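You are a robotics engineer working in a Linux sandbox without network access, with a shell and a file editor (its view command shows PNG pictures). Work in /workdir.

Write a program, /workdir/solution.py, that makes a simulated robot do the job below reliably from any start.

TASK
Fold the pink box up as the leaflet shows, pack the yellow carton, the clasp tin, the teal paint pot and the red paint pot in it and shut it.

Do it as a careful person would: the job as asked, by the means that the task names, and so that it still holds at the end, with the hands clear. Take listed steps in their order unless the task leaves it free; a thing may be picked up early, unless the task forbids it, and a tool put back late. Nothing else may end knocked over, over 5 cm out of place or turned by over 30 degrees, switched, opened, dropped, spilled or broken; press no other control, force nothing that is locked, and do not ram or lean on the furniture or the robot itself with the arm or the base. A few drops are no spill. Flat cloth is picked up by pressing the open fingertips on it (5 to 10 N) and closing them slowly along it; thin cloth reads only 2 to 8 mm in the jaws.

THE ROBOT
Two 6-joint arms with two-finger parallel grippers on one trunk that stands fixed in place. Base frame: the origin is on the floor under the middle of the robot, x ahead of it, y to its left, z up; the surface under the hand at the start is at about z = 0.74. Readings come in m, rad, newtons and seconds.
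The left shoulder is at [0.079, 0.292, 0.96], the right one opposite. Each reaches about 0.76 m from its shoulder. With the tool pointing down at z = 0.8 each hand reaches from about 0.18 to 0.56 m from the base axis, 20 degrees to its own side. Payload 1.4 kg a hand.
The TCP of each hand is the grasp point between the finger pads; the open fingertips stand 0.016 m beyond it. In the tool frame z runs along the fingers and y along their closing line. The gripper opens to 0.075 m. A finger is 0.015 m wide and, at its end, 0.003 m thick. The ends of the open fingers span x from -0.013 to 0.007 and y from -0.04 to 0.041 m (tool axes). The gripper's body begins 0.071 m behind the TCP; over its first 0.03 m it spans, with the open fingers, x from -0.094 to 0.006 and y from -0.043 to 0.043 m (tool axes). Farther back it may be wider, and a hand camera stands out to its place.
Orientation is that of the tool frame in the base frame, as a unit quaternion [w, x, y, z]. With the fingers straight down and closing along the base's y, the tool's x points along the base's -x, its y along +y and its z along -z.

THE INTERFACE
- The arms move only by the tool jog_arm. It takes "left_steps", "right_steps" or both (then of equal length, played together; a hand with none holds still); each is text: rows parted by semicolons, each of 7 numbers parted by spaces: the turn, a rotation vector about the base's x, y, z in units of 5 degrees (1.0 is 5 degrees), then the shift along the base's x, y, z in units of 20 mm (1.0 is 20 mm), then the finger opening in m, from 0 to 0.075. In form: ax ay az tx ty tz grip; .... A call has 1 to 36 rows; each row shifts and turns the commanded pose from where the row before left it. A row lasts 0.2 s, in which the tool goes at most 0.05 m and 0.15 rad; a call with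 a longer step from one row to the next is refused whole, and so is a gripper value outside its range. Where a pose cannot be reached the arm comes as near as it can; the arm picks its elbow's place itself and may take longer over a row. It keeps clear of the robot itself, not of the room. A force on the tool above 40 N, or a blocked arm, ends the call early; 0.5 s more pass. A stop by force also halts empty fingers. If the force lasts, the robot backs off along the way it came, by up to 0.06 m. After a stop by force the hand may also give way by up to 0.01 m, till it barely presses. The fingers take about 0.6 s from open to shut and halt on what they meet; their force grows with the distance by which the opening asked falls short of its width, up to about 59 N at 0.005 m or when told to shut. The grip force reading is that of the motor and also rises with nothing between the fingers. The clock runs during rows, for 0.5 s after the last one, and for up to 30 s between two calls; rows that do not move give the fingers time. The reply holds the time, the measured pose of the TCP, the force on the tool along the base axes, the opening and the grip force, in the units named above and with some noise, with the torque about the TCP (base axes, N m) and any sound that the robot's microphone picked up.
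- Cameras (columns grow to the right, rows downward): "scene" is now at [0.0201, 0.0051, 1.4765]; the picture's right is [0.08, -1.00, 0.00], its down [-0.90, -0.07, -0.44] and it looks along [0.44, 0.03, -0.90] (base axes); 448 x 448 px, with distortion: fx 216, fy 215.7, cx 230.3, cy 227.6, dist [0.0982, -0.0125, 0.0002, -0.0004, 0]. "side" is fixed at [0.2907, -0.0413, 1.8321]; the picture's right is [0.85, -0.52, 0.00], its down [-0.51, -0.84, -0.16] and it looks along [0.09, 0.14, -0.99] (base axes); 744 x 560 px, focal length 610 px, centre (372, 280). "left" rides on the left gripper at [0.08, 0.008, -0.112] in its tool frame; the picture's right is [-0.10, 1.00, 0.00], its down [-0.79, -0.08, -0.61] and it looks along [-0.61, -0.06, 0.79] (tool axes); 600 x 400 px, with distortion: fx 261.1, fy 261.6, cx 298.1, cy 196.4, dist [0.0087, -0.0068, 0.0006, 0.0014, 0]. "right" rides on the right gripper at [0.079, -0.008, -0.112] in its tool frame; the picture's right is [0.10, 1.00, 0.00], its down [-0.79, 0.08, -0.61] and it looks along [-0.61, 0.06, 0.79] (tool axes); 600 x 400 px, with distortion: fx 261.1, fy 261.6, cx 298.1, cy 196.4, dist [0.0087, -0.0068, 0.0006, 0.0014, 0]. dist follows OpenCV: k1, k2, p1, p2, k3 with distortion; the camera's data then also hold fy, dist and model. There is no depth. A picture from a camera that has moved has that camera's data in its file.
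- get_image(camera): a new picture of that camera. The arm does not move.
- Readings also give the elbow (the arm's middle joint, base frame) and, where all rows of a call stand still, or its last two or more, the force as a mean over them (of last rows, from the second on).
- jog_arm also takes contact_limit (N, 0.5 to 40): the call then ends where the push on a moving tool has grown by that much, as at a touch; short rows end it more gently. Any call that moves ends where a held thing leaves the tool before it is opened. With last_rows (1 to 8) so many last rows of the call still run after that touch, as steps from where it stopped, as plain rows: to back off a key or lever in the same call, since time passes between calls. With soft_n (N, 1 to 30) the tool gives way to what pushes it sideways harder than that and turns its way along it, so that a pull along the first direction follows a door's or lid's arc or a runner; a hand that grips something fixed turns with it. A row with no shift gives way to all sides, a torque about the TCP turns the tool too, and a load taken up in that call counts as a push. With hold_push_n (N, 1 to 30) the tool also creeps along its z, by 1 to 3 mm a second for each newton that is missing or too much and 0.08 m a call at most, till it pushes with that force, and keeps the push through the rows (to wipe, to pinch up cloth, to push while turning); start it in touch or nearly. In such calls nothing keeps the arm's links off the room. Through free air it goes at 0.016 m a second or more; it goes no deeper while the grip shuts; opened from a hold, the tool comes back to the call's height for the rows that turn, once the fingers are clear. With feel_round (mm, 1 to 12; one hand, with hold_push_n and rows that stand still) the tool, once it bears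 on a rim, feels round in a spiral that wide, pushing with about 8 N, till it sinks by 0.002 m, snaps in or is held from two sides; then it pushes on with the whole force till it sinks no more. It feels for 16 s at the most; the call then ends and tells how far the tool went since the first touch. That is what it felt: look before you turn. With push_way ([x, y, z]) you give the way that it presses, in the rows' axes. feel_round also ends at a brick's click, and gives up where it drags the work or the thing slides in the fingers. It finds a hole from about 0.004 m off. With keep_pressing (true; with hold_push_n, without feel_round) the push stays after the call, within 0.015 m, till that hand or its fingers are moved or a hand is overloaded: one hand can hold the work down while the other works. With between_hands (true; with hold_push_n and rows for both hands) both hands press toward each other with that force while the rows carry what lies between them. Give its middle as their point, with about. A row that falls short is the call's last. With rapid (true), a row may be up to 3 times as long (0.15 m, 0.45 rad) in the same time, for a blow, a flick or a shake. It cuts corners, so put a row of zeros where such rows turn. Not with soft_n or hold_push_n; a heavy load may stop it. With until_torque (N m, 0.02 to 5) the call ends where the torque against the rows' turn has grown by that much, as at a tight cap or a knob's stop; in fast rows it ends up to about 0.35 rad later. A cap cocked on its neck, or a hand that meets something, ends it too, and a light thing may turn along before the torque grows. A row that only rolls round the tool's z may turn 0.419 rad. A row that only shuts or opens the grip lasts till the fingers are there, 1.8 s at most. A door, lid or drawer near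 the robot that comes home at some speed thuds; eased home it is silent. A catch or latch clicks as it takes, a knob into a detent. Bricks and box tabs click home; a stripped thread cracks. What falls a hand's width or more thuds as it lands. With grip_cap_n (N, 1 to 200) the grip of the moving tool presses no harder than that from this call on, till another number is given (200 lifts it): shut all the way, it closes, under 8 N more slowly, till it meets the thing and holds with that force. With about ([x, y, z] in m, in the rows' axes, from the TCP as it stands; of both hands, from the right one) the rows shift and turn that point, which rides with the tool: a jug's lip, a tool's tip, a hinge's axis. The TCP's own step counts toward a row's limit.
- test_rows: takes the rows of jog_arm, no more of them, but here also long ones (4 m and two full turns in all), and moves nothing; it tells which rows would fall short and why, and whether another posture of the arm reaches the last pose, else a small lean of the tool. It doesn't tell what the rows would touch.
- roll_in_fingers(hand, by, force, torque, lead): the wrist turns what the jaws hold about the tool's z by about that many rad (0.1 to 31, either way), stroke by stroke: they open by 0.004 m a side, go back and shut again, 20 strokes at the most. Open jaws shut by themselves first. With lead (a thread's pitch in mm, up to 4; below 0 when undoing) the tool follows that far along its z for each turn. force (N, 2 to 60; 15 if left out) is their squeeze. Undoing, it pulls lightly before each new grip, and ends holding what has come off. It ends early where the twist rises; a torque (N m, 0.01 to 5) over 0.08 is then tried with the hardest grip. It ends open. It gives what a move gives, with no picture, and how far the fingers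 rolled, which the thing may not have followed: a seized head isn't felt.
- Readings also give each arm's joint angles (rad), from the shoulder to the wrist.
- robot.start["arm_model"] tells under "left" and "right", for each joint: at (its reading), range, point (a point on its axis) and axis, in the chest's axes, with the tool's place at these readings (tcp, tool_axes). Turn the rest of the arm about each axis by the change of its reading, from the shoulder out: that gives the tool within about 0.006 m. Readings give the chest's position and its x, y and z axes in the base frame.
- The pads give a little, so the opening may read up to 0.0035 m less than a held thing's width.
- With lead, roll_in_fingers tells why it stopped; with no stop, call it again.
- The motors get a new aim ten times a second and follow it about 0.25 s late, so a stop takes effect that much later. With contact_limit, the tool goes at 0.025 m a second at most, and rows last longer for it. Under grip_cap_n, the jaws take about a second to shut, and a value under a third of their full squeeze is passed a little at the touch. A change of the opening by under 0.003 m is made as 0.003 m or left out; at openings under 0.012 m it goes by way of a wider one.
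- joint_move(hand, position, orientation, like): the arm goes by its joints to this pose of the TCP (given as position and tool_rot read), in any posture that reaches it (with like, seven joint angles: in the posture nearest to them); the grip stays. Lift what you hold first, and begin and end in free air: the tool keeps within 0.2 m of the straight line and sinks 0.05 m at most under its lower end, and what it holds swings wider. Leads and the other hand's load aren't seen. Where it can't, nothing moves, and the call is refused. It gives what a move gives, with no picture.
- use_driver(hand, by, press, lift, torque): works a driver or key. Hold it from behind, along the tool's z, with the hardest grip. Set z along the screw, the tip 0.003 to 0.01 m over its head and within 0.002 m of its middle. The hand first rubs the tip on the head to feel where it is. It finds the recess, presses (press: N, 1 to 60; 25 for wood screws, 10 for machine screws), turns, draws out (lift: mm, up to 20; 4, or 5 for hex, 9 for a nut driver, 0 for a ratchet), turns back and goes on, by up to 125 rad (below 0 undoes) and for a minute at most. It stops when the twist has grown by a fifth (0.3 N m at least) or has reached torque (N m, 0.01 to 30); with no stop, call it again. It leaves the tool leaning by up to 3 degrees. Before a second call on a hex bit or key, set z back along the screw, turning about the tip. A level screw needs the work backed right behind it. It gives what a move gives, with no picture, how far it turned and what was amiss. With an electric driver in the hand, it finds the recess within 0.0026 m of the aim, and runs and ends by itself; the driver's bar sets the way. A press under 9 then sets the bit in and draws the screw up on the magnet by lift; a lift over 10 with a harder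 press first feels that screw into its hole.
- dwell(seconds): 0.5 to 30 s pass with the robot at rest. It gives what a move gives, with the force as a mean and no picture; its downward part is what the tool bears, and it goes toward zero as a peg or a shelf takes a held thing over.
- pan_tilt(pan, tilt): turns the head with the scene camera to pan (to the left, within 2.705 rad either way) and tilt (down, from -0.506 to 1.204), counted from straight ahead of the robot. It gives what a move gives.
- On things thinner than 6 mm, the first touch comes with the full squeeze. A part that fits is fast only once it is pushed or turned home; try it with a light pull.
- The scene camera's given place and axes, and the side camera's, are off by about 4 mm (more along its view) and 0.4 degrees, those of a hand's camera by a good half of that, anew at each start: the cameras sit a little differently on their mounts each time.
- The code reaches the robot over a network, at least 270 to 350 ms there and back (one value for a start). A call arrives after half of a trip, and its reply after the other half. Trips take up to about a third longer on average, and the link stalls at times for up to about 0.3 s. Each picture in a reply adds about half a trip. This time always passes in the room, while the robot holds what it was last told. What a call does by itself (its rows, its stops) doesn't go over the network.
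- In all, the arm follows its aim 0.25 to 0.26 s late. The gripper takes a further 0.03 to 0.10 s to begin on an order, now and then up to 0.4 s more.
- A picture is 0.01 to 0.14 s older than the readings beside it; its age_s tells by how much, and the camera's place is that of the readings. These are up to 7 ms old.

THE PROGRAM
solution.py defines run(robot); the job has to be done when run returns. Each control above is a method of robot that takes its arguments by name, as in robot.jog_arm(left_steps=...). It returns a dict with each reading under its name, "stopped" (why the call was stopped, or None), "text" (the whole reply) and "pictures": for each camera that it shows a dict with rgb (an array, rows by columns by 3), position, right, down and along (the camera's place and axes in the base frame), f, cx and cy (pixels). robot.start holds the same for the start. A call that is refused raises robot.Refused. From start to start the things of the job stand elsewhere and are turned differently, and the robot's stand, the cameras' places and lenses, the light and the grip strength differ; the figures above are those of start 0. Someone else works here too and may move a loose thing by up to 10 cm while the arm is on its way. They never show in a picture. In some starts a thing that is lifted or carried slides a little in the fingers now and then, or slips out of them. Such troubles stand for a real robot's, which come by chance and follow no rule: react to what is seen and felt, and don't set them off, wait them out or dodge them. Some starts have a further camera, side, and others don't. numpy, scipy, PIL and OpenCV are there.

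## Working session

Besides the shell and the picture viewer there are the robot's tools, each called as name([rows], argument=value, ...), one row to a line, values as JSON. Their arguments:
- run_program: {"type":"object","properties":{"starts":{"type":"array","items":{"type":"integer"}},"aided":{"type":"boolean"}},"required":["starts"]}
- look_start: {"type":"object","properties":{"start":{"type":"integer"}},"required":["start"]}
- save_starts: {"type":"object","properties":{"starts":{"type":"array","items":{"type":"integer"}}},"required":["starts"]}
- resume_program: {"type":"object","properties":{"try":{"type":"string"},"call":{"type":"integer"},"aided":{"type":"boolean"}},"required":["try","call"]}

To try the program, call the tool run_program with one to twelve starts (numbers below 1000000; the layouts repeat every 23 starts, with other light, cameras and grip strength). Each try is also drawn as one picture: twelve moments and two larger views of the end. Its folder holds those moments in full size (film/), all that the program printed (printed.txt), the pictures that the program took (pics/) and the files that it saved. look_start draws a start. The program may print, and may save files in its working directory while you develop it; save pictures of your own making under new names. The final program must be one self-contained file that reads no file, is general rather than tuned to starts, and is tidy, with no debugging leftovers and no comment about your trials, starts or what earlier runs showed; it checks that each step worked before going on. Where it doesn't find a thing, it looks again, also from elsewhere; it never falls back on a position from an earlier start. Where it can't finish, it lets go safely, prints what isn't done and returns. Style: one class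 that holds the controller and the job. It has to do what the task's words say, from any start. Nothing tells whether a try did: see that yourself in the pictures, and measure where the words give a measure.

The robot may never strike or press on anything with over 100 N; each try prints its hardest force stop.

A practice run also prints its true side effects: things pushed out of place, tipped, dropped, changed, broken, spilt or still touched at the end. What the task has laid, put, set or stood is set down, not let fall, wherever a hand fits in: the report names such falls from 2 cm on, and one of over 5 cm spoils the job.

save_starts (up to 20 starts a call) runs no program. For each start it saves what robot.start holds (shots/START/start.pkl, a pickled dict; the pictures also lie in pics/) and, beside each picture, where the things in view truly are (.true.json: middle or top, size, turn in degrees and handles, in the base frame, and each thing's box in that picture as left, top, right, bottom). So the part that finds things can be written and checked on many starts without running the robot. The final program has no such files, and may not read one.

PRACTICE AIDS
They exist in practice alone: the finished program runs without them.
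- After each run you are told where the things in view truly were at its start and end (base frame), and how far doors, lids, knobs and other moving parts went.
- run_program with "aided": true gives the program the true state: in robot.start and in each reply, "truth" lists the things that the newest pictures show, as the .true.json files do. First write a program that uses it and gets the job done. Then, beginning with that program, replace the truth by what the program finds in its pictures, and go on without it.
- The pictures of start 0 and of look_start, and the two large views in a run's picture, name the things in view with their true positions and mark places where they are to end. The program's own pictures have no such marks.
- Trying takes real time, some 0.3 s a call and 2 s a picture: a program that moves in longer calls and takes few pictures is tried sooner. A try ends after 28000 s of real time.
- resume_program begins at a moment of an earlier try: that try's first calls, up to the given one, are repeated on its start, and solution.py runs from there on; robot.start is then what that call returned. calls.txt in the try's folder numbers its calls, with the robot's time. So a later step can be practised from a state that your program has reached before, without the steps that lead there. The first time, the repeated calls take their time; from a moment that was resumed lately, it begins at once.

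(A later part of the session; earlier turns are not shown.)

```bash
sed -n 330,800p /tmp/s.py
```

```text
    def route(self, hand, goal, over):
        """Aims that lead to the goal by the joints, with the TCP at least `over` high on the way."""
        ends = [aim._replace(tcp=flat(aim.tcp, max(over, aim.tcp[2])), force=np.zeros(3))
                for aim in (self.aim[hand], goal)]
        first, last = (self.joints(hand, aim) for aim in ends)
        count = 1 + int(max(np.linalg.norm(ends[1].tcp - ends[0].tcp) / 35,
                            np.linalg.norm(turn_of(ends[1].axes @ ends[0].axes.T)) / 0.13))
        aims = ends[:1] if ends[0].tcp[2] > self.aim[hand].tcp[2] + 1 else []
        for part in np.arange(1, count + 1) / count:
            tcp, axes = self.true_pose(hand, first + part * (last - first))
            aims.append(goal._replace(tcp=flat(tcp, max(tcp[2], over)), axes=axes, force=np.zeros(3)))
        return aims + [goal]

    def travel(self, goals, over=110.0):
        """Brings each hand in `goals` to its aim through free air."""
        for _ in range(2):
            for hand in goals:
                self.lead[hand] = np.zeros(6)
            arrived = self.move({hand: self.route(hand, goal, over) for hand, goal in goals.items()})
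            astray = [hand for hand, goal in goals.items() if not arrived or self.error(hand) > 6.5
                      or np.abs(self.joints(hand, goal) - self.angles(hand)).max() > 0.025]
            for hand in astray:
                self.sync(hand)
            if not arrived:
                raise Stuck("an arm was stopped on its way")
            if not astray:
                return

    def error(self, hand):
        return np.linalg.norm(self.true_pose(hand)[0] - self.aim[hand].tcp)

    def settle(self, *hands, within=0.8):
        """Makes up for what the soft joints fall short of the aim."""
        for _ in range(3):
            off = [hand for hand in hands if self.error(hand) > within]
            if not off:
                return
            for hand in off:
                short = np.clip(self.joints(hand, self.aim[hand]) - self.angles(hand), -0.03, 0.03)
                self.lead[hand] += 0.75 * short
                self.heading[hand] = np.clip(self.heading[hand] + np.clip(short / 0.002, -1.2, 1.2), -1, 1)
            self.move({hand: [self.aim[hand]] for hand in off})

    def parked(self, hand):
        return Aim(np.array([250.0, 280 * SIDE[hand], 280]), self.stance(hand, EY, pitch=20),
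                   self.aim[hand].grip, np.zeros(3))

    def park(self, *hands):
        goals = {hand: self.parked(hand) for hand in hands
                 if np.linalg.norm(self.aim[hand].tcp - self.parked(hand).tcp) > 20}
        if goals:
            self.travel(goals, over=130)

    def swing_aside(self):
        """Both hands from their parking places to where they hide nothing from the head camera."""
        aims = {}
        for hand, side in SIDE.items():
            swing, base = about(EZ, 45 * side), np.array([60.0, 300 * side, 0])
            aim = self.parked(hand)
            aims[hand] = aim._replace(tcp=base + swing @ (aim.tcp - base), axes=swing @ aim.axes)
        self.travel(aims)

    # ------------------------------------------------------------------ cameras

    @staticmethod
    def read_place(picture):
        """Place and axes of a camera as its picture tells them."""
        view = np.column_stack([picture[key] for key in ("right", "down", "along")])
        return 1e3 * np.array(picture["position"]) - ORIGIN, Rotation.from_matrix(view).as_matrix()

    def camera_pose(self, hand, q, skew=None):
        """True place and axes of a hand's camera at these readings."""
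        skew = self.skew[hand] if skew is None else skew
        tcp, axes = self.true_pose(hand, q, skew)
        eye, view = self.mount[hand]
        return tcp + axes @ (eye + skew[9:12]), axes @ turn(skew[12:]) @ view

    @staticmethod
    def burnt(picture):
        """The share of a picture that is plain white."""
        return (picture["rgb"][::4, ::4].min(-1) > 245).mean()

    def shoot(self, camera):
        """A new picture, with the camera's place `eye` and its axes `view` in the world frame.

        The exposure wavers, so a picture that is burnt out is taken again.
        """
        pictures = []
        while len(pictures) < 4 and all(self.burnt(picture) > 0.035 for picture in pictures):
            pictures.append(dict(self.robot.get_image(camera=camera)["pictures"][camera]))
        picture = min(pictures, key=self.burnt)
        eye, view = self.read_place(picture)
        if camera in SIDE:
            axes = view @ self.mount[camera][1].T
            picture["q"] = self.inverse(camera, eye - axes @ self.mount[camera][0], axes)
            eye, view = self.camera_pose(camera, picture["q"])
        picture.update(eye=eye, view=view, smooth=cv2.GaussianBlur(picture["rgb"].astype(np.float32), (0, 0), 0.7))
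        return picture

    @staticmethod
    def project(picture, points):
        """Pixels of world points; those behind the camera or far to its side land outside the picture."""
        seen = (points - picture["eye"]) @ picture["view"]
        x, y = np.moveaxis(seen[..., :2] / np.maximum(seen[..., 2:], 1.0), -1, 0)
        k1, k2, p1, p2, _ = picture.get("dist", np.zeros(5))
        square = np.minimum(x * x + y * y, 3.0)
        gain = 1 + k1 * square + k2 * square ** 2
        x, y = x * gain + 2 * p1 * x * y + p2 * (square + 2 * x * x), y * gain + 2 * p2 * x * y + p1 * (square + 2 * y * y)
        pixels = np.stack([picture["f"] * x + picture["cx"], picture.get("fy", picture["f"]) * y + picture["cy"]], -1)
        return np.where(seen[..., 2:] > 20, pixels, -1e4).clip(-1e4, 1e4)

    @staticmethod
    def sample(picture, pixels):
        """Colours at a grid of pixels; black outside the picture."""
        return cv2.remap(picture["smooth"], pixels.astype(np.float32), None, cv2.INTER_LINEAR)

    def plan_view(self, picture, low, high, step, z=0.0):
        """A grid of points between two corners at height z, and the picture's colours at them."""
        x, y = np.meshgrid(np.arange(low[0], high[0], step), np.arange(low[1], high[1], step), indexing="ij")
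        points = np.stack([x, y, np.full(x.shape, z)], -1)
        return points, self.sample(picture, self.project(picture, points))

    # ------------------------------------------------------------------ the model of the box

    @staticmethod
    def frames(place, folds):
        """For each panel, the turn and shift that take its points from the flat blank into the world."""
        frames = {None: (about(EZ, place[2]), flat(place, CARD / 2))}
        for name, panel in PANELS.items():
            axes, shift = frames[panel.parent]
            if folds.get(name):
                bend, crease = about((panel.out[1], -panel.out[0], 0), folds[name]), flat(panel.crease)
                axes, shift = axes @ bend, shift + axes @ (crease - bend @ crease)
            frames[name] = axes, shift
        return tuple(np.array([frames[name][k] for name in PANELS]) for k in (0, 1))

    def spot(self, u, v, z=0.0):
        """World point of a point in the box's frame."""
        return flat(self.place) + self.way(u, v, z)

    def way(self, u, v, z=0.0):
        """World direction of a direction in the box's frame."""
        return about(EZ, self.place[2]) @ (u, v, z)

    @staticmethod
    def sides(corners):
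        """Start, run and outward normal of each side of a convex polygon."""
        corners = np.array(corners, float)
        runs = np.roll(corners, -1, 0) - corners
        normals = unit(runs[:, ::-1] * (1, -1))
        return corners, runs, normals * np.sign(((corners - corners.mean(0)) * normals).sum(1))[:, None]

    def first_hit(self, frames, eye, rays):
        """For each ray from the eye, the first panel that it meets (-1: none) and how far off that is."""
        hit, depth = np.full(len(rays), -1), np.full(len(rays), np.inf)
        for index, (panel, axes, shift) in enumerate(zip(PANELS.values(), *frames)):
            start, runs = (eye - shift) @ axes, rays @ axes
            reach = -start[2] / np.where(np.abs(runs[:, 2]) < 1e-6, 1e-6, runs[:, 2])
            corners, _, normals = self.sides(panel.corners)
            inside = ((start + reach[:, None] * runs)[:, :2] @ normals.T <= (corners * normals).sum(1)).all(1)
            nearer = inside & (reach > 0) & (reach < depth)
            hit[nearer], depth[nearer] = index, reach[nearer]
        return hit, depth

    def borders(self):
        """Points round the panels: their panel, place, run and way out in it, and whether the card is cut there."""
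        found = []
        for index, panel in enumerate(PANELS.values()):
            for corner, run, normal in zip(*self.sides(panel.corners)):
                length = np.linalg.norm(run)
                found += [(index, *(corner + run * at / length), 0, *run / length, 0, *normal, 0)
                          for at in np.linspace(3, length - 3, int(length / 5)) if length > 12]
        owner, local, runs, outs = np.split(np.array(found), (1, 4, 7), axis=1)
        blank = self.frames(np.zeros(3), {})
        cut = self.first_hit(blank, 1e6 * EZ, unit(local + 0.5 * outs - 1e6 * EZ))[0] < 0
        return owner[:, 0].astype(int), local, runs, outs, cut

    def edges(self, picture, frames):
        """The box's edges that show in a picture.

        Gives points on them as panel and place in it, their pixels, the normals in the picture, and
        whether the pink ends there, at the room or at a white cut face, or only changes its shade.
        """
        owner, local, runs, outs, cut = (np.repeat(part, 2, axis=0) for part in self.rims)
        local[:, 2] = np.resize((CARD / 2, -CARD / 2), len(local))
        faces, runs, outs = (np.einsum("nij,nj->ni", frames[0][owner], part) for part in (unit(local * EZ), runs, outs))
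        points = self.carried(frames, owner, local)
        rays = points - picture["eye"]
        depth = np.linalg.norm(rays, axis=1)
        white = cut & ((rays * outs).sum(1) < -0.25 * depth)
        beyond = unit(np.cross(runs, rays))
        beyond *= np.sign((beyond * np.where(white[:, None], -faces, outs)).sum(1))[:, None]
        within, front = self.first_hit(frames, picture["eye"], unit(rays - 2 * beyond))
        behind, far = self.first_hit(frames, picture["eye"], unit(rays + 3.5 * beyond))
        bent = np.abs((frames[0][behind][:, :, 2] * faces).sum(1)) < 0.8
        outline = (((beyond * faces).sum(1) > 0) & ((beyond * outs).sum(1) > 0.12)
                   & ((behind < 0) | (far > depth + 14) & (behind != owner) & (bent | (points[:, 2] > 9))))
        pixels = self.project(picture, points)
        keep = ((within >= 0) & (front > depth - 6) & (far > depth - 6) & ("q" in picture or points[:, 0] > HIDDEN)
                & np.where(white, (behind < 0) | (points[:, 2] > 9), outline)
                & (pixels > 6).all(1) & (pixels < np.array(picture["rgb"].shape[1::-1]) - 7).all(1))
        along = unit(self.project(picture, points + runs) - pixels)
        normals = along[:, ::-1] * (1, -1)
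        normals *= np.sign(((self.project(picture, points + beyond) - pixels) * normals).sum(1))[:, None]
        return owner[keep], local[keep], pixels[keep], normals[keep], (white | (behind < 0))[keep]

    @staticmethod
    def carried(frames, owner, local):
        return np.einsum("nij,nj->ni", frames[0][owner], local) + frames[1][owner]

    def contrast(self, picture, pixels, normals, lone, reach):
        """Offsets across each edge and how much the picture looks like that edge there (1: clearly).

        Card that shines loses its pink, so there its brightness counts too.
        """
        offsets = np.arange(-reach - 2.5, reach + 2.6, 0.5)
        colours = self.sample(picture, pixels[:, None] + normals[:, None] * offsets[:, None]) + 8
        logs = np.log(colours)
        step = logs[:, 3:-7] - logs[:, 7:-3]
        shine = ((colours[:, 3:-7, 0] - 215) / 30).clip(0, 1) * step[..., 1].clip(0, 0.06)
        outline = (1.25 * step[..., 0] - step[..., 1] + shine) / 0.08
        shade = np.abs(step.mean(-1)) / 0.05
        light = colours[..., 0] > 0.3 * np.percentile(picture["smooth"][::8, ::8, 0], 90)
        open_view = light[:, :-10] & light[:, 10:]
        in_view = (open_view.mean(1) > 0.5) & (colours.min((1, 2)) < 248)
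        return offsets[5:-5], np.where(lone[:, None], outline, shade) * open_view, in_view

    def fit(self, picture, camera=(0, 0), place=(0, 0), folds=None, reaches=(12, 8, 5, 3, 3)):
        """Fits the model to the edges in a picture.

        `camera` and `place` give the spread of their shift and turn, `folds` that of each crease
        that may have moved. Gives the picture with its camera moved, the box's place, its folds,
        the information on the change of all these, and the number of edge points that agree.
        """
        folds = folds or {}
        spread = np.r_[np.repeat(camera, 3), place[0], place[0], place[1], list(folds.values())]
        free = np.flatnonzero(spread)

        def state(x):
            change = np.zeros(len(spread))
            change[free] = x * spread[free]
            bent = {name: self.folds[name] + by for name, by in zip(folds, change[9:])}
            return (dict(picture, eye=picture["eye"] + change[:3], view=turn(change[3:6]) @ picture["view"]),
                    self.place + change[6:9], {**self.folds, **bent})

        x, information, agree = np.zeros(len(free)), np.eye(len(free)), 0
        for reach in reaches:
            moved, *box = state(x)
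            owner, local, pixels, normals, lone = self.edges(moved, self.frames(*box))
            if len(owner) < 12:
                break
            offsets, strength, _ = self.contrast(picture, pixels, normals, lone, reach)
            strength = np.sqrt(strength.clip(0))
            best = (strength * (1 - 0.4 * (offsets / reach) ** 2))[:, 1:-1].argmax(1) + 1
            before, peak, after = (strength[np.arange(len(best)), best + k] for k in (-1, 0, 1))
            off = offsets[best] + (0.25 * (after - before) / np.maximum(2 * peak - before - after, 1e-3)).clip(-.5, .5)
            slopes = np.zeros((len(owner), len(free)))
            for k, nudge in enumerate(0.01 * np.eye(len(free))):
                moved, *box = state(x + nudge)
                shifted = self.project(moved, self.carried(self.frames(*box), owner, local))
                slopes[:, k] = ((shifted - pixels) * normals).sum(1) / 0.01
            step, scale = np.zeros(len(free)), reach / 4
            for _ in range(6):
                weight = (peak > 0.8) * np.where(lone, 0.5, 0.2) / (scale ** 2 + (off - slopes @ step) ** 2)
                information = (slopes.T * weight) @ slopes + np.eye(len(free))
                step = np.linalg.solve(information, (slopes.T * weight) @ off - x)
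            x = x + step
            agree = int(((peak > 0.8) & (np.abs(off - slopes @ step) < 1)).sum())
        return *state(x), information / np.outer(spread[free], spread[free]), agree

    def support(self, picture, folds):
        """How many more of the model's edge points show in a picture than fail to, and the share that do."""
        _, _, pixels, normals, lone = self.edges(picture, self.frames(self.place, folds))
        if not len(pixels):
            return 0.0, 0.0
        _, strength, in_view = self.contrast(picture, pixels, normals, lone, 2)
        shown = strength.max(1).clip(0, 1.5)[in_view & lone] / 1.5
        return (shown - 0.4).sum(), shown.sum() / max(len(shown), 40)

    def measure(self, picture, names):
        """Updates the box's place and the named folds from a picture; gives the share of its edges that show."""
        for reaches in (20, 12, 8, 5, 3), (5, 3):
            self.place = self.fit(picture, place=(8, 3), reaches=reaches)[1]
            for name in names:
                most = next((angle for end, angle in SPRINGS_BACK.items() if name.endswith(end)), 104)
                self.folds[name] = max(range(-16, most + 1, 4), key=lambda angle: (
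                    self.support(picture, {**self.folds, name: angle})[0] - abs(angle - self.folds[name]) / 100))
        _, self.place, self.folds, _, _ = self.fit(picture, place=(4, 2), folds=dict.fromkeys(names, 4), reaches=(4, 3))
        return self.support(picture, self.folds)[1]

    def viewpoint(self, hand, point, height):
        """An aim from which the hand's camera sees a point of the table from above, clear of the fingers."""
        for pitch in range(-10, 41, 5):
            axes = self.stance(hand, EY, pitch=pitch)
            eye = flat(point, height) - EX * height * np.tan(np.radians(pitch + 19))
            aim = Aim(eye - axes @ self.mount[hand][0], axes, 0.0, np.zeros(3))
            if self.slack(hand, aim) > 0.1:
                break
        return aim._replace(tcp=np.maximum(aim.tcp, (250, -np.inf, height - 140)))

    def glance(self, hand, u, v, names=(), guesses=({},), height=270.0):
        """Looks at the box from over one of its points; updates its place and the named folds if the model fits.

        `guesses` are the folds from which the search begins. Gives the picture, or None if it does not fit.
        """
        place, folds = self.place.copy(), dict(self.folds)
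        with suppress(Stuck):
            self.travel({hand: self.viewpoint(hand, self.spot(u, v), height)}, over=230 if "lid" in names else 125)
        picture, fits = self.shoot(hand), [(0.55, place, folds)]
        for guess in guesses:
            self.place, self.folds = place.copy(), {**folds, **guess}
            fits.append((self.measure(picture, names), self.place, self.folds))
        share, self.place, self.folds = max(fits, key=lambda fit: fit[0])
        return picture if share > 0.55 else None

    def look(self, u, v, *names, guesses=({},)):
        """Glances with the clearer or the nearer camera; if that fails, from the head, with the other, and from lower."""
        for hand in SIDE:
            if self.aim[hand].force.any():
                self.let_go(hand, rise=90)
        best = "right" if self.glare["right"] < self.glare["left"] + 0.05 else "left"
        if SIDE[best] * self.spot(u, v)[1] < -140:
            best = OTHER[best]
        views = (best, 270), (best, 270), (OTHER[best], 270), (best, 225), (OTHER[best], 225)
        for attempt, (hand, height) in enumerate(views):
            if attempt == 1:
                self.find_box(self.overview())
            self.park(OTHER[hand])
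            picture = self.glance(hand, u, v, names, guesses, height)
            if picture:
                return picture
        raise Stuck("the box does not look as it should")

    # ------------------------------------------------------------------ finding the blank

    def overview(self, pan=0.0):
        """A picture from the head with both arms out of its way."""
        self.park(*SIDE)
        self.swing_aside()
        self.reading = self.robot.pan_tilt(pan=pan, tilt=1.0)
        picture = self.shoot("scene")
        self.park(*SIDE)
        return picture

    def panels(self, place, folds):
        """The corners of each panel in the world."""
        return [np.array([flat(corner) for corner in panel.corners]) @ axes.T + shift
                for panel, axes, shift in zip(PANELS.values(), *self.frames(place, folds))]

    @staticmethod
    def paint(shape, outlines):
        """A mask with these outlines (rows, columns) filled."""
        mask = np.zeros(shape, np.uint8)
        for outline in outlines:
            cv2.fillPoly(mask, [np.round(outline[:, 1::-1]).astype(np.int32)], 1)
        return mask

    def find_box(self, picture):
        """Finds the box, folded as far as it is, in a picture from the head."""
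        step, eye = 5.0, picture["eye"]
        points, colours = self.plan_view(picture, (-80, -650), (1050, 650), step)
        pink = np.log(colours + 8) @ (1.3, -1.6, 0.6)
        middle = pink[(np.abs(points[..., :2] - (480, 0)) < (180, 330)).all(-1)]
        pink = ((pink - np.percentile(middle, 30)) / np.ptp(np.percentile(middle, (30, 88)))).clip(0, 1)
        pink[points[..., 0] < HIDDEN] = 0.5
        best, guess = -np.inf, flat(self.place)
        for yaw in range(0, 360, 3):
            shadows = [eye + (corners - eye) * eye[2] / (eye[2] - corners[:, 2:])
                       for corners in self.panels((*guess[:2], yaw), self.folds)]
            shape = self.paint((129, 129), [(shadow - guess) / step + 64 for shadow in shadows]).astype(np.float32)
            shape = 2 * shape - cv2.dilate(shape, np.ones((11, 11)))
            score = cv2.matchTemplate(pink.astype(np.float32), shape, cv2.TM_CCORR) / (shape > 0).sum()
            if score.max() > best:
                row, column = np.unravel_index(score.argmax(), score.shape)
                best, self.place = score.max(), np.array([*points[row + 64, column + 64, :2], wrap(yaw)])
        self.place = self.fit(picture, camera=(3, 0.002), place=(10, 4), reaches=(5, 3, 2))[1]
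        return best > 0.5

    def survey_poses(self, hand, count=8):
        """Poses that differ well from each other and in which the hand's camera sees the blank."""
        side, picture = SIDE[hand], self.robot.start["pictures"][hand]
        corners = np.concatenate(self.panels(self.place, self.folds))
        poses = []
        for x, y, z, lean, pitch, roll in itertools.product(
                (310, 390, 470, 550), (-70, 20, 110), (100, 150), (-10, 15, 40), (0, 25), (-40, 0, 90)):
            axes = about(EX, -side * lean) @ about(EY, -pitch) @ about(EZ, -side * roll) @ self.stance(hand, EY)
            aim = Aim(np.array([x, side * y, z], float), axes, 0.0, np.zeros(3))
            q, wrist = self.joints(hand, aim), aim.tcp - axes @ WRIST_TO_TCP
            eye, view = self.camera_pose(hand, q)
            pixels = self.project(dict(picture, eye=eye, view=view), corners)
            if (self.slack(hand, aim) > 0.2 and min(eye[0], wrist[0] - 40) > 200 and eye[2] > 120
                    and max(abs(eye[1]), abs(wrist[1])) < 240
                    and ((pixels > 0) & (pixels < (600, 280))).all(1).mean() > 0.45):
                poses.append((q, aim))
        chosen = [self.joints(hand, self.aim[hand])]
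        picked = []
        for _ in range(min(count, len(poses))):
            picked.append(max(poses, key=lambda pose: min(np.linalg.norm(pose[0] - q) for q in chosen)))
            chosen.append(picked[-1][0])
        order = min(itertools.permutations(range(len(picked))),
                    key=lambda tour: np.abs(np.diff([chosen[k + 1] for k in (-1, *tour, -1)], axis=0)).max(1).sum())
        return [picked[k][1] for k in order]

    def calibrate(self):
        """Learns where each hand and its camera truly are from pictures of the flat blank."""
        sights, first = [], self.place.copy()
        for hand in SIDE:
            for aim in self.survey_poses(hand):
                self.travel({hand: aim}, over=100)
                picture = self.shoot(hand)
                self.glare[hand] += (self.burnt(picture) - self.glare[hand]) / 5
                seen, _, _, information, agree = self.fit(picture, camera=(15, 0.06), reaches=(36, 30, 20, 12, 8, 5, 3, 3))
                if agree > 50:
                    lever = np.eye(6)
                    lever[:3, 3:] = np.cross(np.eye(3), seen["eye"] - self.true_pose(hand)[0]).T
                    doubt = np.linalg.inv(information) + lever @ np.diag([0.8] * 3 + [0.003] * 3) ** 2 @ lever.T
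                    sights.append((hand, picture["q"], self.place.copy(), seen["eye"], seen["view"],
                                   np.linalg.inv(np.linalg.cholesky(doubt))))
                    self.adjust(sights, first)
            self.park(hand)
        return all(sum(sight[0] == hand for sight in sights) >= 4 for hand in SIDE)

    def adjust(self, sights, first):
        """The arms' errors and the blank's place that explain all sights of it best."""
        def misfit(x):
            skews, place = dict(zip(SIDE, x[:30].reshape(2, 15) * ARM_SPREAD)), first + x[30:] * (6, 6, 1)
            errors = [x]
            for hand, q, assumed, eye, view, weight in sights:
                swing = about(EZ, place[2] - assumed[2])
                own_eye, own_view = self.camera_pose(hand, q, skews[hand])
                errors.append(weight @ np.r_[flat(place) + swing @ (eye - flat(assumed)) - own_eye,
                                             turn_of(swing @ view @ own_view.T)])
            return np.concatenate(errors)

        start = np.r_[self.skew["left"] / ARM_SPREAD, self.skew["right"] / ARM_SPREAD, (self.place - first) / (6, 6, 1)]
        result = least_squares(misfit, start, loss="soft_l1", f_scale=2, max_nfev=12)
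        self.place = first + result.x[30:] * (6, 6, 1)
        for hand, skew in zip(SIDE, result.x[:30].reshape(2, 15) * ARM_SPREAD):
            q = self.joints(hand, self.aim[hand])
            self.skew[hand] = skew
            self.aim[hand] = Aim(*self.true_pose(hand, q), *self.aim[hand][2:])

    # ------------------------------------------------------------------ working on the card

    def press(self, spots, force, others=None):
        """Sets each hand's shut fingertips on its point, with its tool axes, and bears down.

        Hands in `others` go to their aims meanwhile.
        """
        goals = {hand: self.tip_at(point + 10 * EZ, axes) for hand, (point, axes) in spots.items()}
        self.travel({**goals, **(others or {})})
        self.settle(*goals, *(others or {}), within=1.5)
        self.move({hand: [self.tip_at(point, axes), self.tip_at(point, axes), self.tip_at(point, axes, force=-force * EZ)]
                   for hand, (point, axes) in spots.items()}, speed=40)

    def let_go(self, *hands, rise=60.0):
        self.move({hand: [self.shifted(hand, 0 * EZ), self.shifted(hand, 8 * EZ), self.shifted(hand, rise * EZ)]
                   for hand in hands})

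    def release(self, hand, grip):
        """Opens the fingers and rises from what they held."""
        self.go(hand, self.shifted(hand, 0 * EZ))
        self.go(hand, self.shifted(hand, 0 * EZ, grip=grip), grip_cap_n=200)
        self.go(hand, self.shifted(hand, 70 * EZ))

    def pitch_for(self, point):
        """How far forward a hand has to point to work at a place."""
        return float(np.clip((point[0] - 440) / 4, 0, 35))

    @staticmethod
```

```bash
sed -n 800,1270p /tmp/s.py
```

```text
    @staticmethod
    def pivot(place):
        """The middle of the flat blank."""
        return flat(place) + about(EZ, place[2]) @ EY * PIVOT

    def on_stroke(self, start, end, part):
        """The blank's place part of the way from one place to another."""
        yaw = start[2] + part * wrap(end[2] - start[2])
        return flat((1 - part) * self.pivot(start) + part * self.pivot(end) - self.pivot((0, 0, yaw)), yaw)

    def next_stroke(self, place):
        """Where one stroke takes the blank: first to its station, and only there round."""
        goal = self.stations()[0]
        swing = wrap(goal[2] - place[2])
        most = 15 if np.linalg.norm(self.pivot(goal) - self.pivot(place)) > 30 else 48
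        yaw = place[2] + np.clip(swing, -most, most)
        return flat(self.pivot(goal) - self.pivot((0, 0, yaw)), yaw)

    def slide(self, goal):
        """One stroke that draws the flat blank to a place, with a fingertip of each hand on it.

        The fingertips stand as far apart as they can, or they would slip instead of turning it,
        and they are steep enough for their pads to bear on the card.
        """
        parts = np.linspace(0, 1, 11)
        places = [self.on_stroke(self.place, goal, part) for part in parts]
        tracks = [np.array([flat(place, CARD) + about(EZ, place[2]) @ flat(hold) for place in places]) for hold in HOLDS]

        def stance(hand, track):
            return self.stance(hand, EY, 12 * SIDE[hand], min(33, 10 + self.pitch_for(track.max(0))))

        def usable(hand, track):
            aims = [self.tip_at(point, stance(hand, track)) for point in track[::5]]
            return track[:, 0].min() > 325 and all(
                self.slack(hand, aim) > 0.15 and self.clearance(hand, aim) > 4 for aim in aims)

        def drawing(hand, track):
            heading = unit(np.gradient(track, axis=0))
            return [self.tip_at(point, stance(hand, track), force=12 * (0.55 * way - EZ))
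                    for point, way in zip(track, heading)]

        pairs = itertools.product(*([track for track in tracks if usable(hand, track)] for hand in SIDE))
        pairs = [pair for pair in pairs if (pair[0] - pair[1])[:, 1].min() > 100]
        if not pairs:
            raise Stuck("the hands cannot reach the blank")
        pair = dict(zip(SIDE, max(pairs, key=lambda pair: (
            min(np.linalg.norm(pair[0][0] - pair[1][0]), 300) - np.max(pair, initial=500) / 3))))
        self.press({hand: (track[0], stance(hand, track)) for hand, track in pair.items()}, 12)
        self.move({hand: drawing(hand, track) for hand, track in pair.items()}, speed=60)
        self.place = places[sum(np.linalg.norm(track - self.tip(hand), axis=1) for hand, track in pair.items()).argmin()]
        self.let_go(*SIDE)

    def lay_blank(self):
        """Brings the flat blank to its station, with the lid away from the robot."""
        for _ in range(10):
            off = self.place - self.stations()[0]
            if -6 < off[0] < 18 and abs(off[1]) < 16 and abs(wrap(off[2])) < 6:
                return
            self.slide(self.next_stroke(self.place))
            self.look(0, 20)
        raise Stuck("the blank could not be laid straight")

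    def crease(self, name):
        """Middle of the crease of a panel whose parent lies flat, and the way out from it."""
        panel = PANELS[name]
        return self.spot(*panel.crease, CARD / 2), self.way(*panel.out)

    def on_arc(self, name, radius, angle):
        """The point of a panel's underside at a distance from its crease, and the way it folds there."""
        middle, out = self.crease(name)
        cos, sin = polar(angle)
        normal = EZ * cos - out * sin
        return middle + radius * (out * cos + EZ * sin) - CARD / 2 * normal, normal

    def start_side(self, hand, raised):
        """Starts a side's crease: one hand holds the side down, the other lifts the card by its far edge.

        An edge that lies flat is held by friction alone, so it is first lifted just a little. After
        that it stays off the table (it is `raised`), and the finger gets under it.
        """
        middle, out = self.crease(hand + " side")
        lifter, span = OTHER[hand], 218.5

        def lifting(angle, back=0.0, push=0.0, down=0.0, tilt=4.0):
            cos, sin = polar(angle)
            along = EZ * sin - out * cos
            return self.tip_at(middle + (span + back) * along - 0.5 * EZ, self.stance(lifter, -out, tilt),
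                               75, -out, -push * along - down * EZ)

        def carrying(angle):
            under = np.interp(angle, (5, 45), (0, 14)) + np.interp(angle, (0, 10), (2, 11 if raised else 4))
            return lifting(angle, -under, np.interp(angle, (5, 25), (5, 2)), tilt=np.interp(angle, (0, 15), (12, 30)))

        ready = lifting(0, 6)._replace(tcp=lifting(0, 6).tcp + 8 * EZ)
        self.press({hand: (middle + 13 * out + CARD / 2 * EZ, self.stance(hand, out, 15))}, 28, {lifter: ready})
        for _ in range(0 if raised else 4):
            self.go(lifter, lifting(0, 6), lifting(0, 6, 0, 8), lifting(0, 2, 4, 8), lifting(0, 0, 8, 8),
                    lifting(0, 0, 11.5, 8), lifting(0, 0, 10.5, 4),
                    *(lifting(angle, 0, 10.5) for angle in (0.5, 1, 3, 7, 12, 17, 22)), speed=28)
            held = np.linalg.norm(self.tip(lifter, -out) - middle) > span - 15
            self.go(lifter, *(lifting(angle, 0, 7) for angle in (16, 10, 6, 3) if held),
                    lifting(3 if held else 20, 12), ready, speed=100)
            if held:
                break
        self.go(lifter, lifting(0, 6, tilt=10), lifting(0, 6, 0, 5, 10), lifting(0, 2, 4, 5, 10), lifting(0, 0, 7, 4, 10),
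                *map(carrying, (1, 3, 6, 10, 15)), speed=50)
        self.go(lifter, *map(carrying, np.linspace(20, 50, 7)), speed=80)
        self.go(lifter, *map(carrying, np.linspace(45, 14, 6)), speed=150)
        self.move({hand: [self.shifted(hand, 0 * EZ), self.shifted(hand, 30 * EZ)],
                   lifter: [*(lifting(angle, -5, 1, tilt=30) for angle in (10, 6, 3)), lifting(2, 14, tilt=30)]}, speed=100)

    def hold_floor(self, hand, force):
        """Holds the box down by its floor, off its middle on the hand's own side."""
        side = SIDE[hand]
        self.press({hand: (self.spot(-32 * side, 0, CARD), self.stance(hand, self.way(-side, 0), 18))}, force)

    def raise_side(self, hand):
        """Folds a started side well past upright with a finger from underneath, so that it springs back to it."""
        name = hand + " side"
        (middle, out), rest = self.crease(name), self.folds[name]
        goal = 151 if rest < 60 else 158

        def pushing(radius, angle, push=0.0):
            point, normal = self.on_arc(name, radius, angle)
            return self.tip_at(flat(point, max(point[2], 3)), self.stance(hand, out, 42), 30, out, push * normal)

        self.park(hand)
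        self.hold_floor(OTHER[hand], 20)
        if rest < 30:
            start = pushing(55.5, 0)
            self.travel({hand: start._replace(tcp=start.tcp + 5 * EZ)})
            self.settle(hand, within=1.5)
            self.go(hand, start, pushing(36.5, 0)._replace(force=-2 * out - EZ), speed=30)
            self.go(hand, *(pushing(35.5, angle, 3.2) for angle in range(10, 71, 10)), speed=40)
            self.go(hand, pushing(37.5, 45), pushing(43.5, 20), pushing(49.5, 10), speed=60)
            rest = 30
        else:
            self.travel({hand: pushing(55.5, max(rest - 50, 10))})
        angles = np.arange(goal, rest - 5, -12)[::-1]
        self.go(hand, pushing(31, max(rest - 40, 10)),
                *(pushing(33, angle, np.interp(angle, (90, 140), (4.5, 8))) for angle in angles), speed=40)
        offset = self.tip(hand, out) - middle
        if np.degrees(np.arctan2(offset[2], offset @ out)) < goal - 5:
            self.settle(hand)
        self.go(hand, *(pushing(35, angle) for angle in np.arange(goal - 15, 69, -15)), speed=60)
        self.let_go(*SIDE)
        self.folds[name] = 81

    def fold_sides(self):
        """The right side is not held later on; if it leaned out far, its ear would jam the front wall."""
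        sides = [hand + " side" for hand in SIDE]
        for _ in range(4):
            for hand in SIDE:
                if self.folds[hand + " side"] < 8:
                    self.start_side(hand, raised=self.folds[OTHER[hand] + " side"] >= 8)
                    self.folds[hand + " side"] = 15
            self.let_go(*SIDE)
            self.look(0, 0, *sides)
            if min(self.folds[name] for name in sides) >= 8:
                break
        else:
            raise Stuck("the side walls could not be lifted off the table")
        self.repeat("the side walls", {hand + " side": (72, partial(self.raise_side, hand)) for hand in SIDE})
        if self.folds["right side"] < 78:
            self.raise_side("right")
            self.look(0, 0, *sides)

    def repeat(self, what, steps, v=0.0):
        """Does the step for each panel, and again for those that are then seen short of their least angle."""
        for _ in range(4):
            short = [name for name, (least, _) in steps.items() if self.folds[name] < least]
            if not short:
                return
            before = dict(self.folds)
            for name in short:
                steps[name][1]()
            self.look(0, v, *steps, guesses=({}, before))
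        if any(self.folds[name] < least for name, (least, _) in steps.items()):
            raise Stuck(f"{what} would not stay folded")

    def fold_ear(self, hand, end):
        """Sweeps an ear round with one finger and pinches it against its side wall.

        The fingertip starts low and far out on the ear, or the side wall would lean in and jam it.
        """
        side, holder = SIDE[hand], OTHER[hand]
        inward = self.way(side, 0)

        def finger(a, b, tilt, pitch, roll, grip, push=(0, 0), z=24):
            axes = about(EZ, side * roll) @ self.stance(hand, -inward, tilt, pitch)
            point = self.spot(side * (a - 86.5), (68.2 + b) * (1 if end == "back" else -1), z)
            return self.tip_at(point, axes, grip, inward, self.way(side * push[0], push[1]))

        if end == "front":
            sweep = [finger(-28, 52, 25, 0, 0, 0), finger(-8, 52, 25, 0, 10, 0), finger(16, 48, 25, 0, 40, 0, (1, 0)),
                     finger(36, 34, 20, 3, 45, 20, (0.5, 1)), finger(44, 14, 5, 10, 15, 64, (0, 1.5), 26),
                     finger(36, -6, 0, 10, 0, 58, (-0.5, 1.5), 26), finger(26, -14, 0, 10, 0, 36, (-1, 1))]
            pinch = finger(17, -16, 0, 10, 0, 21)
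        else:
            sweep = [finger(-28, 42, 30, 0, 0, 0), finger(-6, 42, 30, 0, 0, 0), finger(16, 40, 30, 0, 0, 0, (1, 0)),
                     finger(32, 26, 25, 0, 0, 20, (0.5, -1)), finger(37, 4, 8, 0, 0, 60, (0, -1.5)),
                     finger(32, -16, 0, 0, 0, 54, (-0.5, -1.5)), finger(26, -25, 0, 0, 0, 36, (-1, -1))]
            pinch = finger(9.5, -27, 0, 0, 0, 13.5)
        if not self.aim[holder].force.any():
            self.park(hand)
            self.hold_floor(holder, 15)
        self.travel({hand: sweep[0]}, over=85)
        self.settle(hand, within=1.5)
        for aim in sweep[1:]:
            self.go(hand, aim, speed=60)
        self.go(hand, pinch, pinch, pinch, speed=30)
        back = [aim._replace(force=np.zeros(3)) for aim in sweep[:3:-1]]
        self.go(hand, *back, back[-1]._replace(tcp=back[-1].tcp + 45 * EZ), speed=80)
        self.folds[f"{hand} {end} ear"] = 80 if end == "front" else 88

    def fold_ears(self):
        """A back ear that stands out over the back wall's crease would jam that wall, so these go further."""
        self.repeat("the ears", {f"{hand} {end} ear": (least, partial(self.fold_ear, hand, end))
                                 for hand in ("right", "left") for end, least in (("front", 66), ("back", 78))}, -15)

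    def grasp_side(self, hand, pitch=0.0):
        """Takes the side wall on the hand's own side between the fingers."""
        side = SIDE[hand]
        self.park(OTHER[hand])
        for _ in range(3):
            aim = self.tip_at(self.spot(-86.5 * side, 20, 14), self.stance(hand, self.way(side, 0), 0, pitch), 44)
            self.travel({hand: aim})
            self.settle(hand, within=1.5)
            self.go(hand, aim._replace(grip=0), grip_cap_n=30)
            if np.linalg.norm(self.true_pose(hand)[0] - aim.tcp) < 8:
                return
            self.release(hand, 44)
            self.look(0, 0)
        raise Stuck("the side wall could not be taken")

    def carry(self, hand, goal):
        """Draws the box that the hand holds over the table to another place."""
        aim, change = self.shifted(hand, 0 * EZ), goal - self.place
        change[2] = wrap(change[2])
        aims = []
        for part in np.linspace(0.1, 1, 10):
            swing = about(EZ, part * change[2])
            aims.append(aim._replace(tcp=flat(self.place + part * change) + swing @ (aim.tcp - flat(self.place)),
                                     axes=swing @ aim.axes))
        self.go(hand, *aims, speed=80)
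        self.settle(hand, within=1.5)
        self.place = self.place + change

    def at_front(self, hand, v, z, tilt, grip=0.0, force=(0, 0), lean=15.0):
        """The aim of the hand that works the front wall, by its finger on the lid's side; it leans away from the other."""
        back = self.way(0, 1)
        upright = np.column_stack([self.way(-SIDE[hand], 0), SIDE[hand] * back, -EZ])
        axes = about(self.way(1, 0), tilt) @ about(back, -lean * SIDE[hand]) @ upright
        point = self.spot(-SIDE[hand] * np.interp(v, (-150, -60), (22, 46)), v, z)
        return self.tip_at(point, axes, grip, back, self.way(0, *force))

    def roll_front(self, hand):
        """Raises the front wall and rolls the inner wall over the ears.

        The other hand holds a side wall. It lifts the box first, so that a finger gets under the edge.
        A finger that has lost the edge runs ahead of its aim.
        """
        holder = OTHER[hand]
        hold, finger = self.shifted(holder, 0 * EZ), partial(self.at_front, hand)

        def raising(angle, push=2.5):
            cos, sin = polar(angle)
            radius = np.interp(angle, (5, 25, 80), (92, 84, 79))
            return finger(-74 - radius * cos, 1 + radius * sin, np.interp(angle, (5, 40), (30, 38)),
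                          np.interp(angle, (40, 80), (0, 34)), (push, 1.5 * cos))

        for push in 3, 4, 5:
            self.travel({hand: finger(-179, 12, 30)})
            self.settle(hand, within=1.5)
            self.go(holder, hold._replace(tcp=hold.tcp + 62 * EZ), speed=60)
            self.go(hand, finger(-176, 6, 30), finger(-163, 6, 30, 0, (push, 0)), speed=30)
            self.move({hand: [raising(angle, push) for angle in np.linspace(6, 22, 9)],
                       holder: [hold._replace(tcp=hold.tcp + rise * EZ) for rise in np.linspace(54, 0, 8)]
                       + [hold._replace(force=-15 * EZ)]}, speed=60)
            self.go(hand, raising(35), speed=60)
            if (self.true_pose(hand)[0] - self.aim[hand].tcp) @ self.way(0, 1, 1) < 8:
                break
        else:
            raise Stuck("the front wall could not be lifted")
        for angle in 50, 65, 80, 92:
            self.go(hand, raising(angle), speed=60)
        self.folds.update(SPRUNG)
        for step in [(-54, 81, 38, 38, (4, -2)), (-38, 70, 38, 44, (4, -4)), (-32, 52, 33, 50, (4, -6)),
                     (-35, 32, 20, 41, (4, -9)), (-42, 16, 6, 30, (4, -10)), (-43, 6, 0, 28, (3, -6)),
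                     (-43, 6, 0, 28, (3, 0))]:
            if not self.go(hand, finger(*step), speed=50):
                raise Stuck("the inner wall is jammed")

    def roll_front_again(self, hand):
        """Takes a front wall that has sprung open between the jaws, sets it upright and bends its inner wall down."""
        holder, finger = OTHER[hand], partial(self.at_front, hand)
        self.travel({hand: finger(-80, 102, 38, 75)}, over=125)
        self.settle(hand, within=1.5)
        self.go(holder, self.shifted(holder, 0 * EZ, force=-15 * EZ))
        self.folds.update(SPRUNG)
        for step in [(-42, 58, 38, 75), (-28, 70, 38, 73, (4, 0)), (-15, 78, 36, 72, (7, 0)), (-20, 56, 18, 56, (7, -1)),
                     (-28, 36, 6, 46, (6, -4)), (-37, 20, 3, 36, (5, -6)), (-43, 8, 0, 29, (4, -5)),
                     (-43, 8, 0, 29, (3, 0))]:
            if not self.go(hand, finger(*step), speed=50):
                raise Stuck("the inner wall is jammed")

    def latch(self, hand):
        """Pinches the inner wall home; the other hand bears on its top edge, and the tabs snap in as the pinch eases."""
        finger, presser = partial(self.at_front, hand, lean=28), OTHER[hand]
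        axes = self.stance(presser, self.way(SIDE[hand], 0), 14, 12)
        self.go(hand, finger(-50, 10, 0, 20, (2, 0)), finger(-57, 11, 0, 16), speed=40, grip_cap_n=200)
        self.go(hand, finger(-61, 11, 0), grip_cap_n=45)
        self.release(presser, 44)
        with suppress(Stuck):
            for v, force in (-61, 20), (-56, 24), (-66, 24):
                if self.clicks >= 2:
                    break
                self.press({presser: (self.spot(68 * SIDE[hand], v, 48), axes)}, force)
                self.go(hand, finger(-59, 11, 0, 14), grip_cap_n=200)
                self.go(hand, finger(-61, 11, 0), grip_cap_n=20)
                self.let_go(presser, rise=45)
        self.go(hand, finger(-36, 12, 0, 75), grip_cap_n=200)
        self.go(hand, finger(-36, 66, 0, 75))
        self.let_go(*SIDE)

    def fold_front(self):
        """Makes the double front wall. It may stand by friction alone, so its two tabs have to be heard to snap in.

        The side that is not held is set upright first, or its ear would stand in the way.
        """
        rolled = self.folds["wall top"] > 0
        if rolled:
            self.look(0, -40, "front wall", guesses=(SPRUNG, TRAY))
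            self.folds.update(TRAY if self.folds["front wall"] > 80 else {})
        self.grasp_side("right")
        self.release("right", 44)
        self.shift_box(1)
        self.folds["left side"] = 90
        self.glance("right", 20, -40)
        (self.roll_front_again if rolled else self.roll_front)("right")
        self.latch("right")
        if self.clicks < 2:
            raise Stuck("the tabs of the inner wall did not snap in")
        self.folds.update(TRAY)

    def shift_box(self, station, pitch=0.0):
        """Takes the tray by a side wall to one of its stations."""
        self.grasp_side("left", pitch)
        self.carry("left", self.stations()[station])

    def tip_tray(self):
        """Tips the tray over its back edge, so that the table starts the back wall's crease."""
        self.shift_box(1, 20)
        hold, edge = self.shifted("left", 0 * EZ), self.spot(0, 71.5)

        def tipped(by):
            swing = about(self.way(1, 0), -by)
            return hold._replace(tcp=edge + swing @ (hold.tcp - edge), axes=swing @ hold.axes, force=-by / 12 * EZ)

        self.go("left", hold, grip_cap_n=200)
        self.go("left", *map(tipped, np.linspace(0, 48, 7)), tipped(48), speed=40)
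        self.go("left", *map(tipped, np.linspace(48, 0, 7)), speed=60)
        self.release("left", 44)
        self.folds["back wall"] = 14

    def on_panel(self, name, u, v, folds):
        """A point in the middle of a panel's card and its inward normal, when the box is folded this far."""
        axes, shift = (part[list(PANELS).index(name)] for part in self.frames(self.place, {**self.folds, **folds}))
        return shift + axes @ (u, v, 0), axes[:, 2]

    def fold_lid_part(self, hand, name, goal, under, held_at):
        """Folds a wing or the flap: a finger goes under the hovering lid, which the other hand then holds down."""
        holder, (middle, out) = OTHER[hand], self.crease(name)
        axes, hover = self.stance(hand, out, 42, self.pitch_for(middle)), self.folds["back wall"]
        holding = self.stance(holder, -out, 20, 10 + self.pitch_for(middle))

        def pushing(angle, push=0.0, radius=None):
            point, normal = self.on_arc(name, radius or np.interp(angle, (90, 135), (27, 31)), angle)
            return self.tip_at(flat(point, max(point[2], 7)), axes, np.interp(angle, (20, 70), (70, 26)), out, push * normal)

        def pressing(wall, force=0.0):
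            point, normal = self.on_panel("lid", held_at, 185, {"back wall": wall, "lid": 0})
            return self.tip_at(point + CARD / 2 * normal, holding, force=-force * EZ)

        self.park(*SIDE)
        self.travel({hand: pushing(0, radius=66), holder: pressing(hover + 10)})
        self.settle(hand, holder, within=1.5)
        self.go(hand, pushing(0, radius=under), speed=80)
        self.go(holder, *map(pressing, np.linspace(hover, 0, 4)), pressing(0, 22), speed=40)
        for angle in range(15, goal + 1, 15):
            self.go(hand, pushing(angle, max(5.5, 2 + angle / 25) * (angle > self.folds[name])), speed=30)
            if angle in (45, 90, 120):
                self.settle(hand, within=4)
        if goal == 180:
            self.go(hand, *[pushing(goal, 18)] * 12)
        self.go(hand, *(pushing(angle, radius=30) for angle in np.arange(goal - 15, goal / 2 - 25, -15)), speed=60)
        self.go(holder, pressing(0), pressing(hover / 2), pressing(hover + 5), speed=80)
        self.let_go(*SIDE)
        self.folds[name] = goal / 2

    def fold_wings(self):
        """Starts the back wall, so that the lid hovers, and folds the lid's wings upright."""
        self.repeat("the back wall", {"back wall": (8, self.tip_tray)}, 40)
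        self.shift_box(2)
        self.release("left", 44)
        self.look(0, 40, "back wall")
        for hand, side in SIDE.items():
            name = hand + " wing"
            self.repeat("a wing", {name: (82, partial(self.fold_lid_part, hand, name, 180, 29, -12 * side))}, 110)

    def fold_flap(self):
        """Turns the box sideways and folds the lid's flap half way, where it stays springy."""
        self.shift_box(3, 20)
        self.release("left", 44)
        self.look(0, 100, "back wall")
        self.repeat("the flap", {"flap": (35, partial(self.fold_lid_part, "right", "flap", 105, 25.5, 0))}, 190)

    def swing_lid(self, hand):
        """Swings the lid over while the other hand steadies the tray, till the jaws straddle its back corner."""
        holder, back = OTHER[hand], self.way(0, 1)

        def pushing(wall, lid, along, force=1.5, lean=42.0, grip=0.0):
            point, normal = self.on_panel("lid", 0, 116.6 + along, {"back wall": wall, "lid": lid})
            point = point - (CARD / 2 + 1) * normal
            axes = self.stance(hand, back, lean, 12)
            return self.tip_at(flat(point, max(point[2], 10)), axes, grip, -back, force * normal)

        self.park(*SIDE)
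        self.press({holder: (self.spot(0, -66, 48), self.stance(holder, -back, 55, 10))}, 10, {hand: pushing(0, 0, 175, 0)})
        self.go(hand, pushing(0, 0, 128, 0), pushing(22, 3, 126), pushing(36, 7, 120), pushing(55, 9, 104),
                pushing(72, 9, 92), pushing(90, 9, 88), pushing(90, 30, 88), pushing(90, 45, 85, 2, 35),
                pushing(90, 56, 78, 2, 25), pushing(90, 63, 66, 2, 18), speed=80)
        self.go(hand, pushing(90, 63, 60, 2, 18, 75), pushing(90, 64, 57, 2, 32, 75), self.straddling(hand, 25), speed=60)
        if self.error(hand) > 8.5:
            raise Stuck("the jaws did not get round the back of the box")
        self.settle(hand, within=2)
        self.go(holder, self.shifted(holder, 0 * EZ), self.shifted(holder, self.way(0, -34, 14)),
                self.shifted(holder, self.way(0, -50, 40)), speed=60)

    def straddling(self, hand, gape, push=0.0, down=3.0):
        """The aim with one finger high on the back wall and the other on the lid, which gapes by this angle."""
        back = self.way(0, 1)
        axes = self.stance(hand, back, 12 + 0.95 * gape, 12)
        return self.tip_at(self.spot(0, 72, 32), axes, 75, back, -push * back - down * EZ)

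    def tuck_flap(self, hand):
        """Bends the springy flap in behind the front wall, while the other hand backs the box and holds the lid."""
        backer, back, rest = OTHER[hand], self.way(0, 1), self.folds["flap"]
        axes = self.stance(hand, -back, 48, 10)

        def guiding(gape, angle):
            point, normal = self.on_panel("flap", 0, 272, {"back wall": 90, "lid": 90 - gape, "flap": angle})
            push = np.clip(0.17 * (angle - rest), 0, 8)
            return self.tip_at(point - (CARD / 2 - 0.27 * push) * normal, axes, 30, -back, push * normal)

        def both(*steps, speed):
            aims = [guiding(*step) for step in steps]
            self.move({hand: aims, backer: [self.straddling(backer, min(25, gape + 2), 0.6 * aim.force @ back)
                                            for (gape, _), aim in zip(steps, aims)]}, speed=speed)

        ready = guiding(33, rest)
        self.go(hand, ready._replace(tcp=ready.tcp - 35 * back), ready, speed=80)
        self.settle(hand, within=1.5)
        both((27, rest + 2), (24, 64), (23, 78), speed=40)
        both((22, 95), (21, 111), speed=40)
        self.settle(hand, backer, within=2)
        both((17, 111), (14, 107), (11.5, 102), speed=25)
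        self.settle(hand, within=2.5)
        self.move({backer: [self.straddling(backer, 8, 3, 8), self.straddling(backer, 3, 0, 8)],
                   hand: [self.shifted(hand, self.way(0, -10, 2)), self.shifted(hand, self.way(0, -35, 14))]}, speed=20)
        if self.error(backer) > 8:
```

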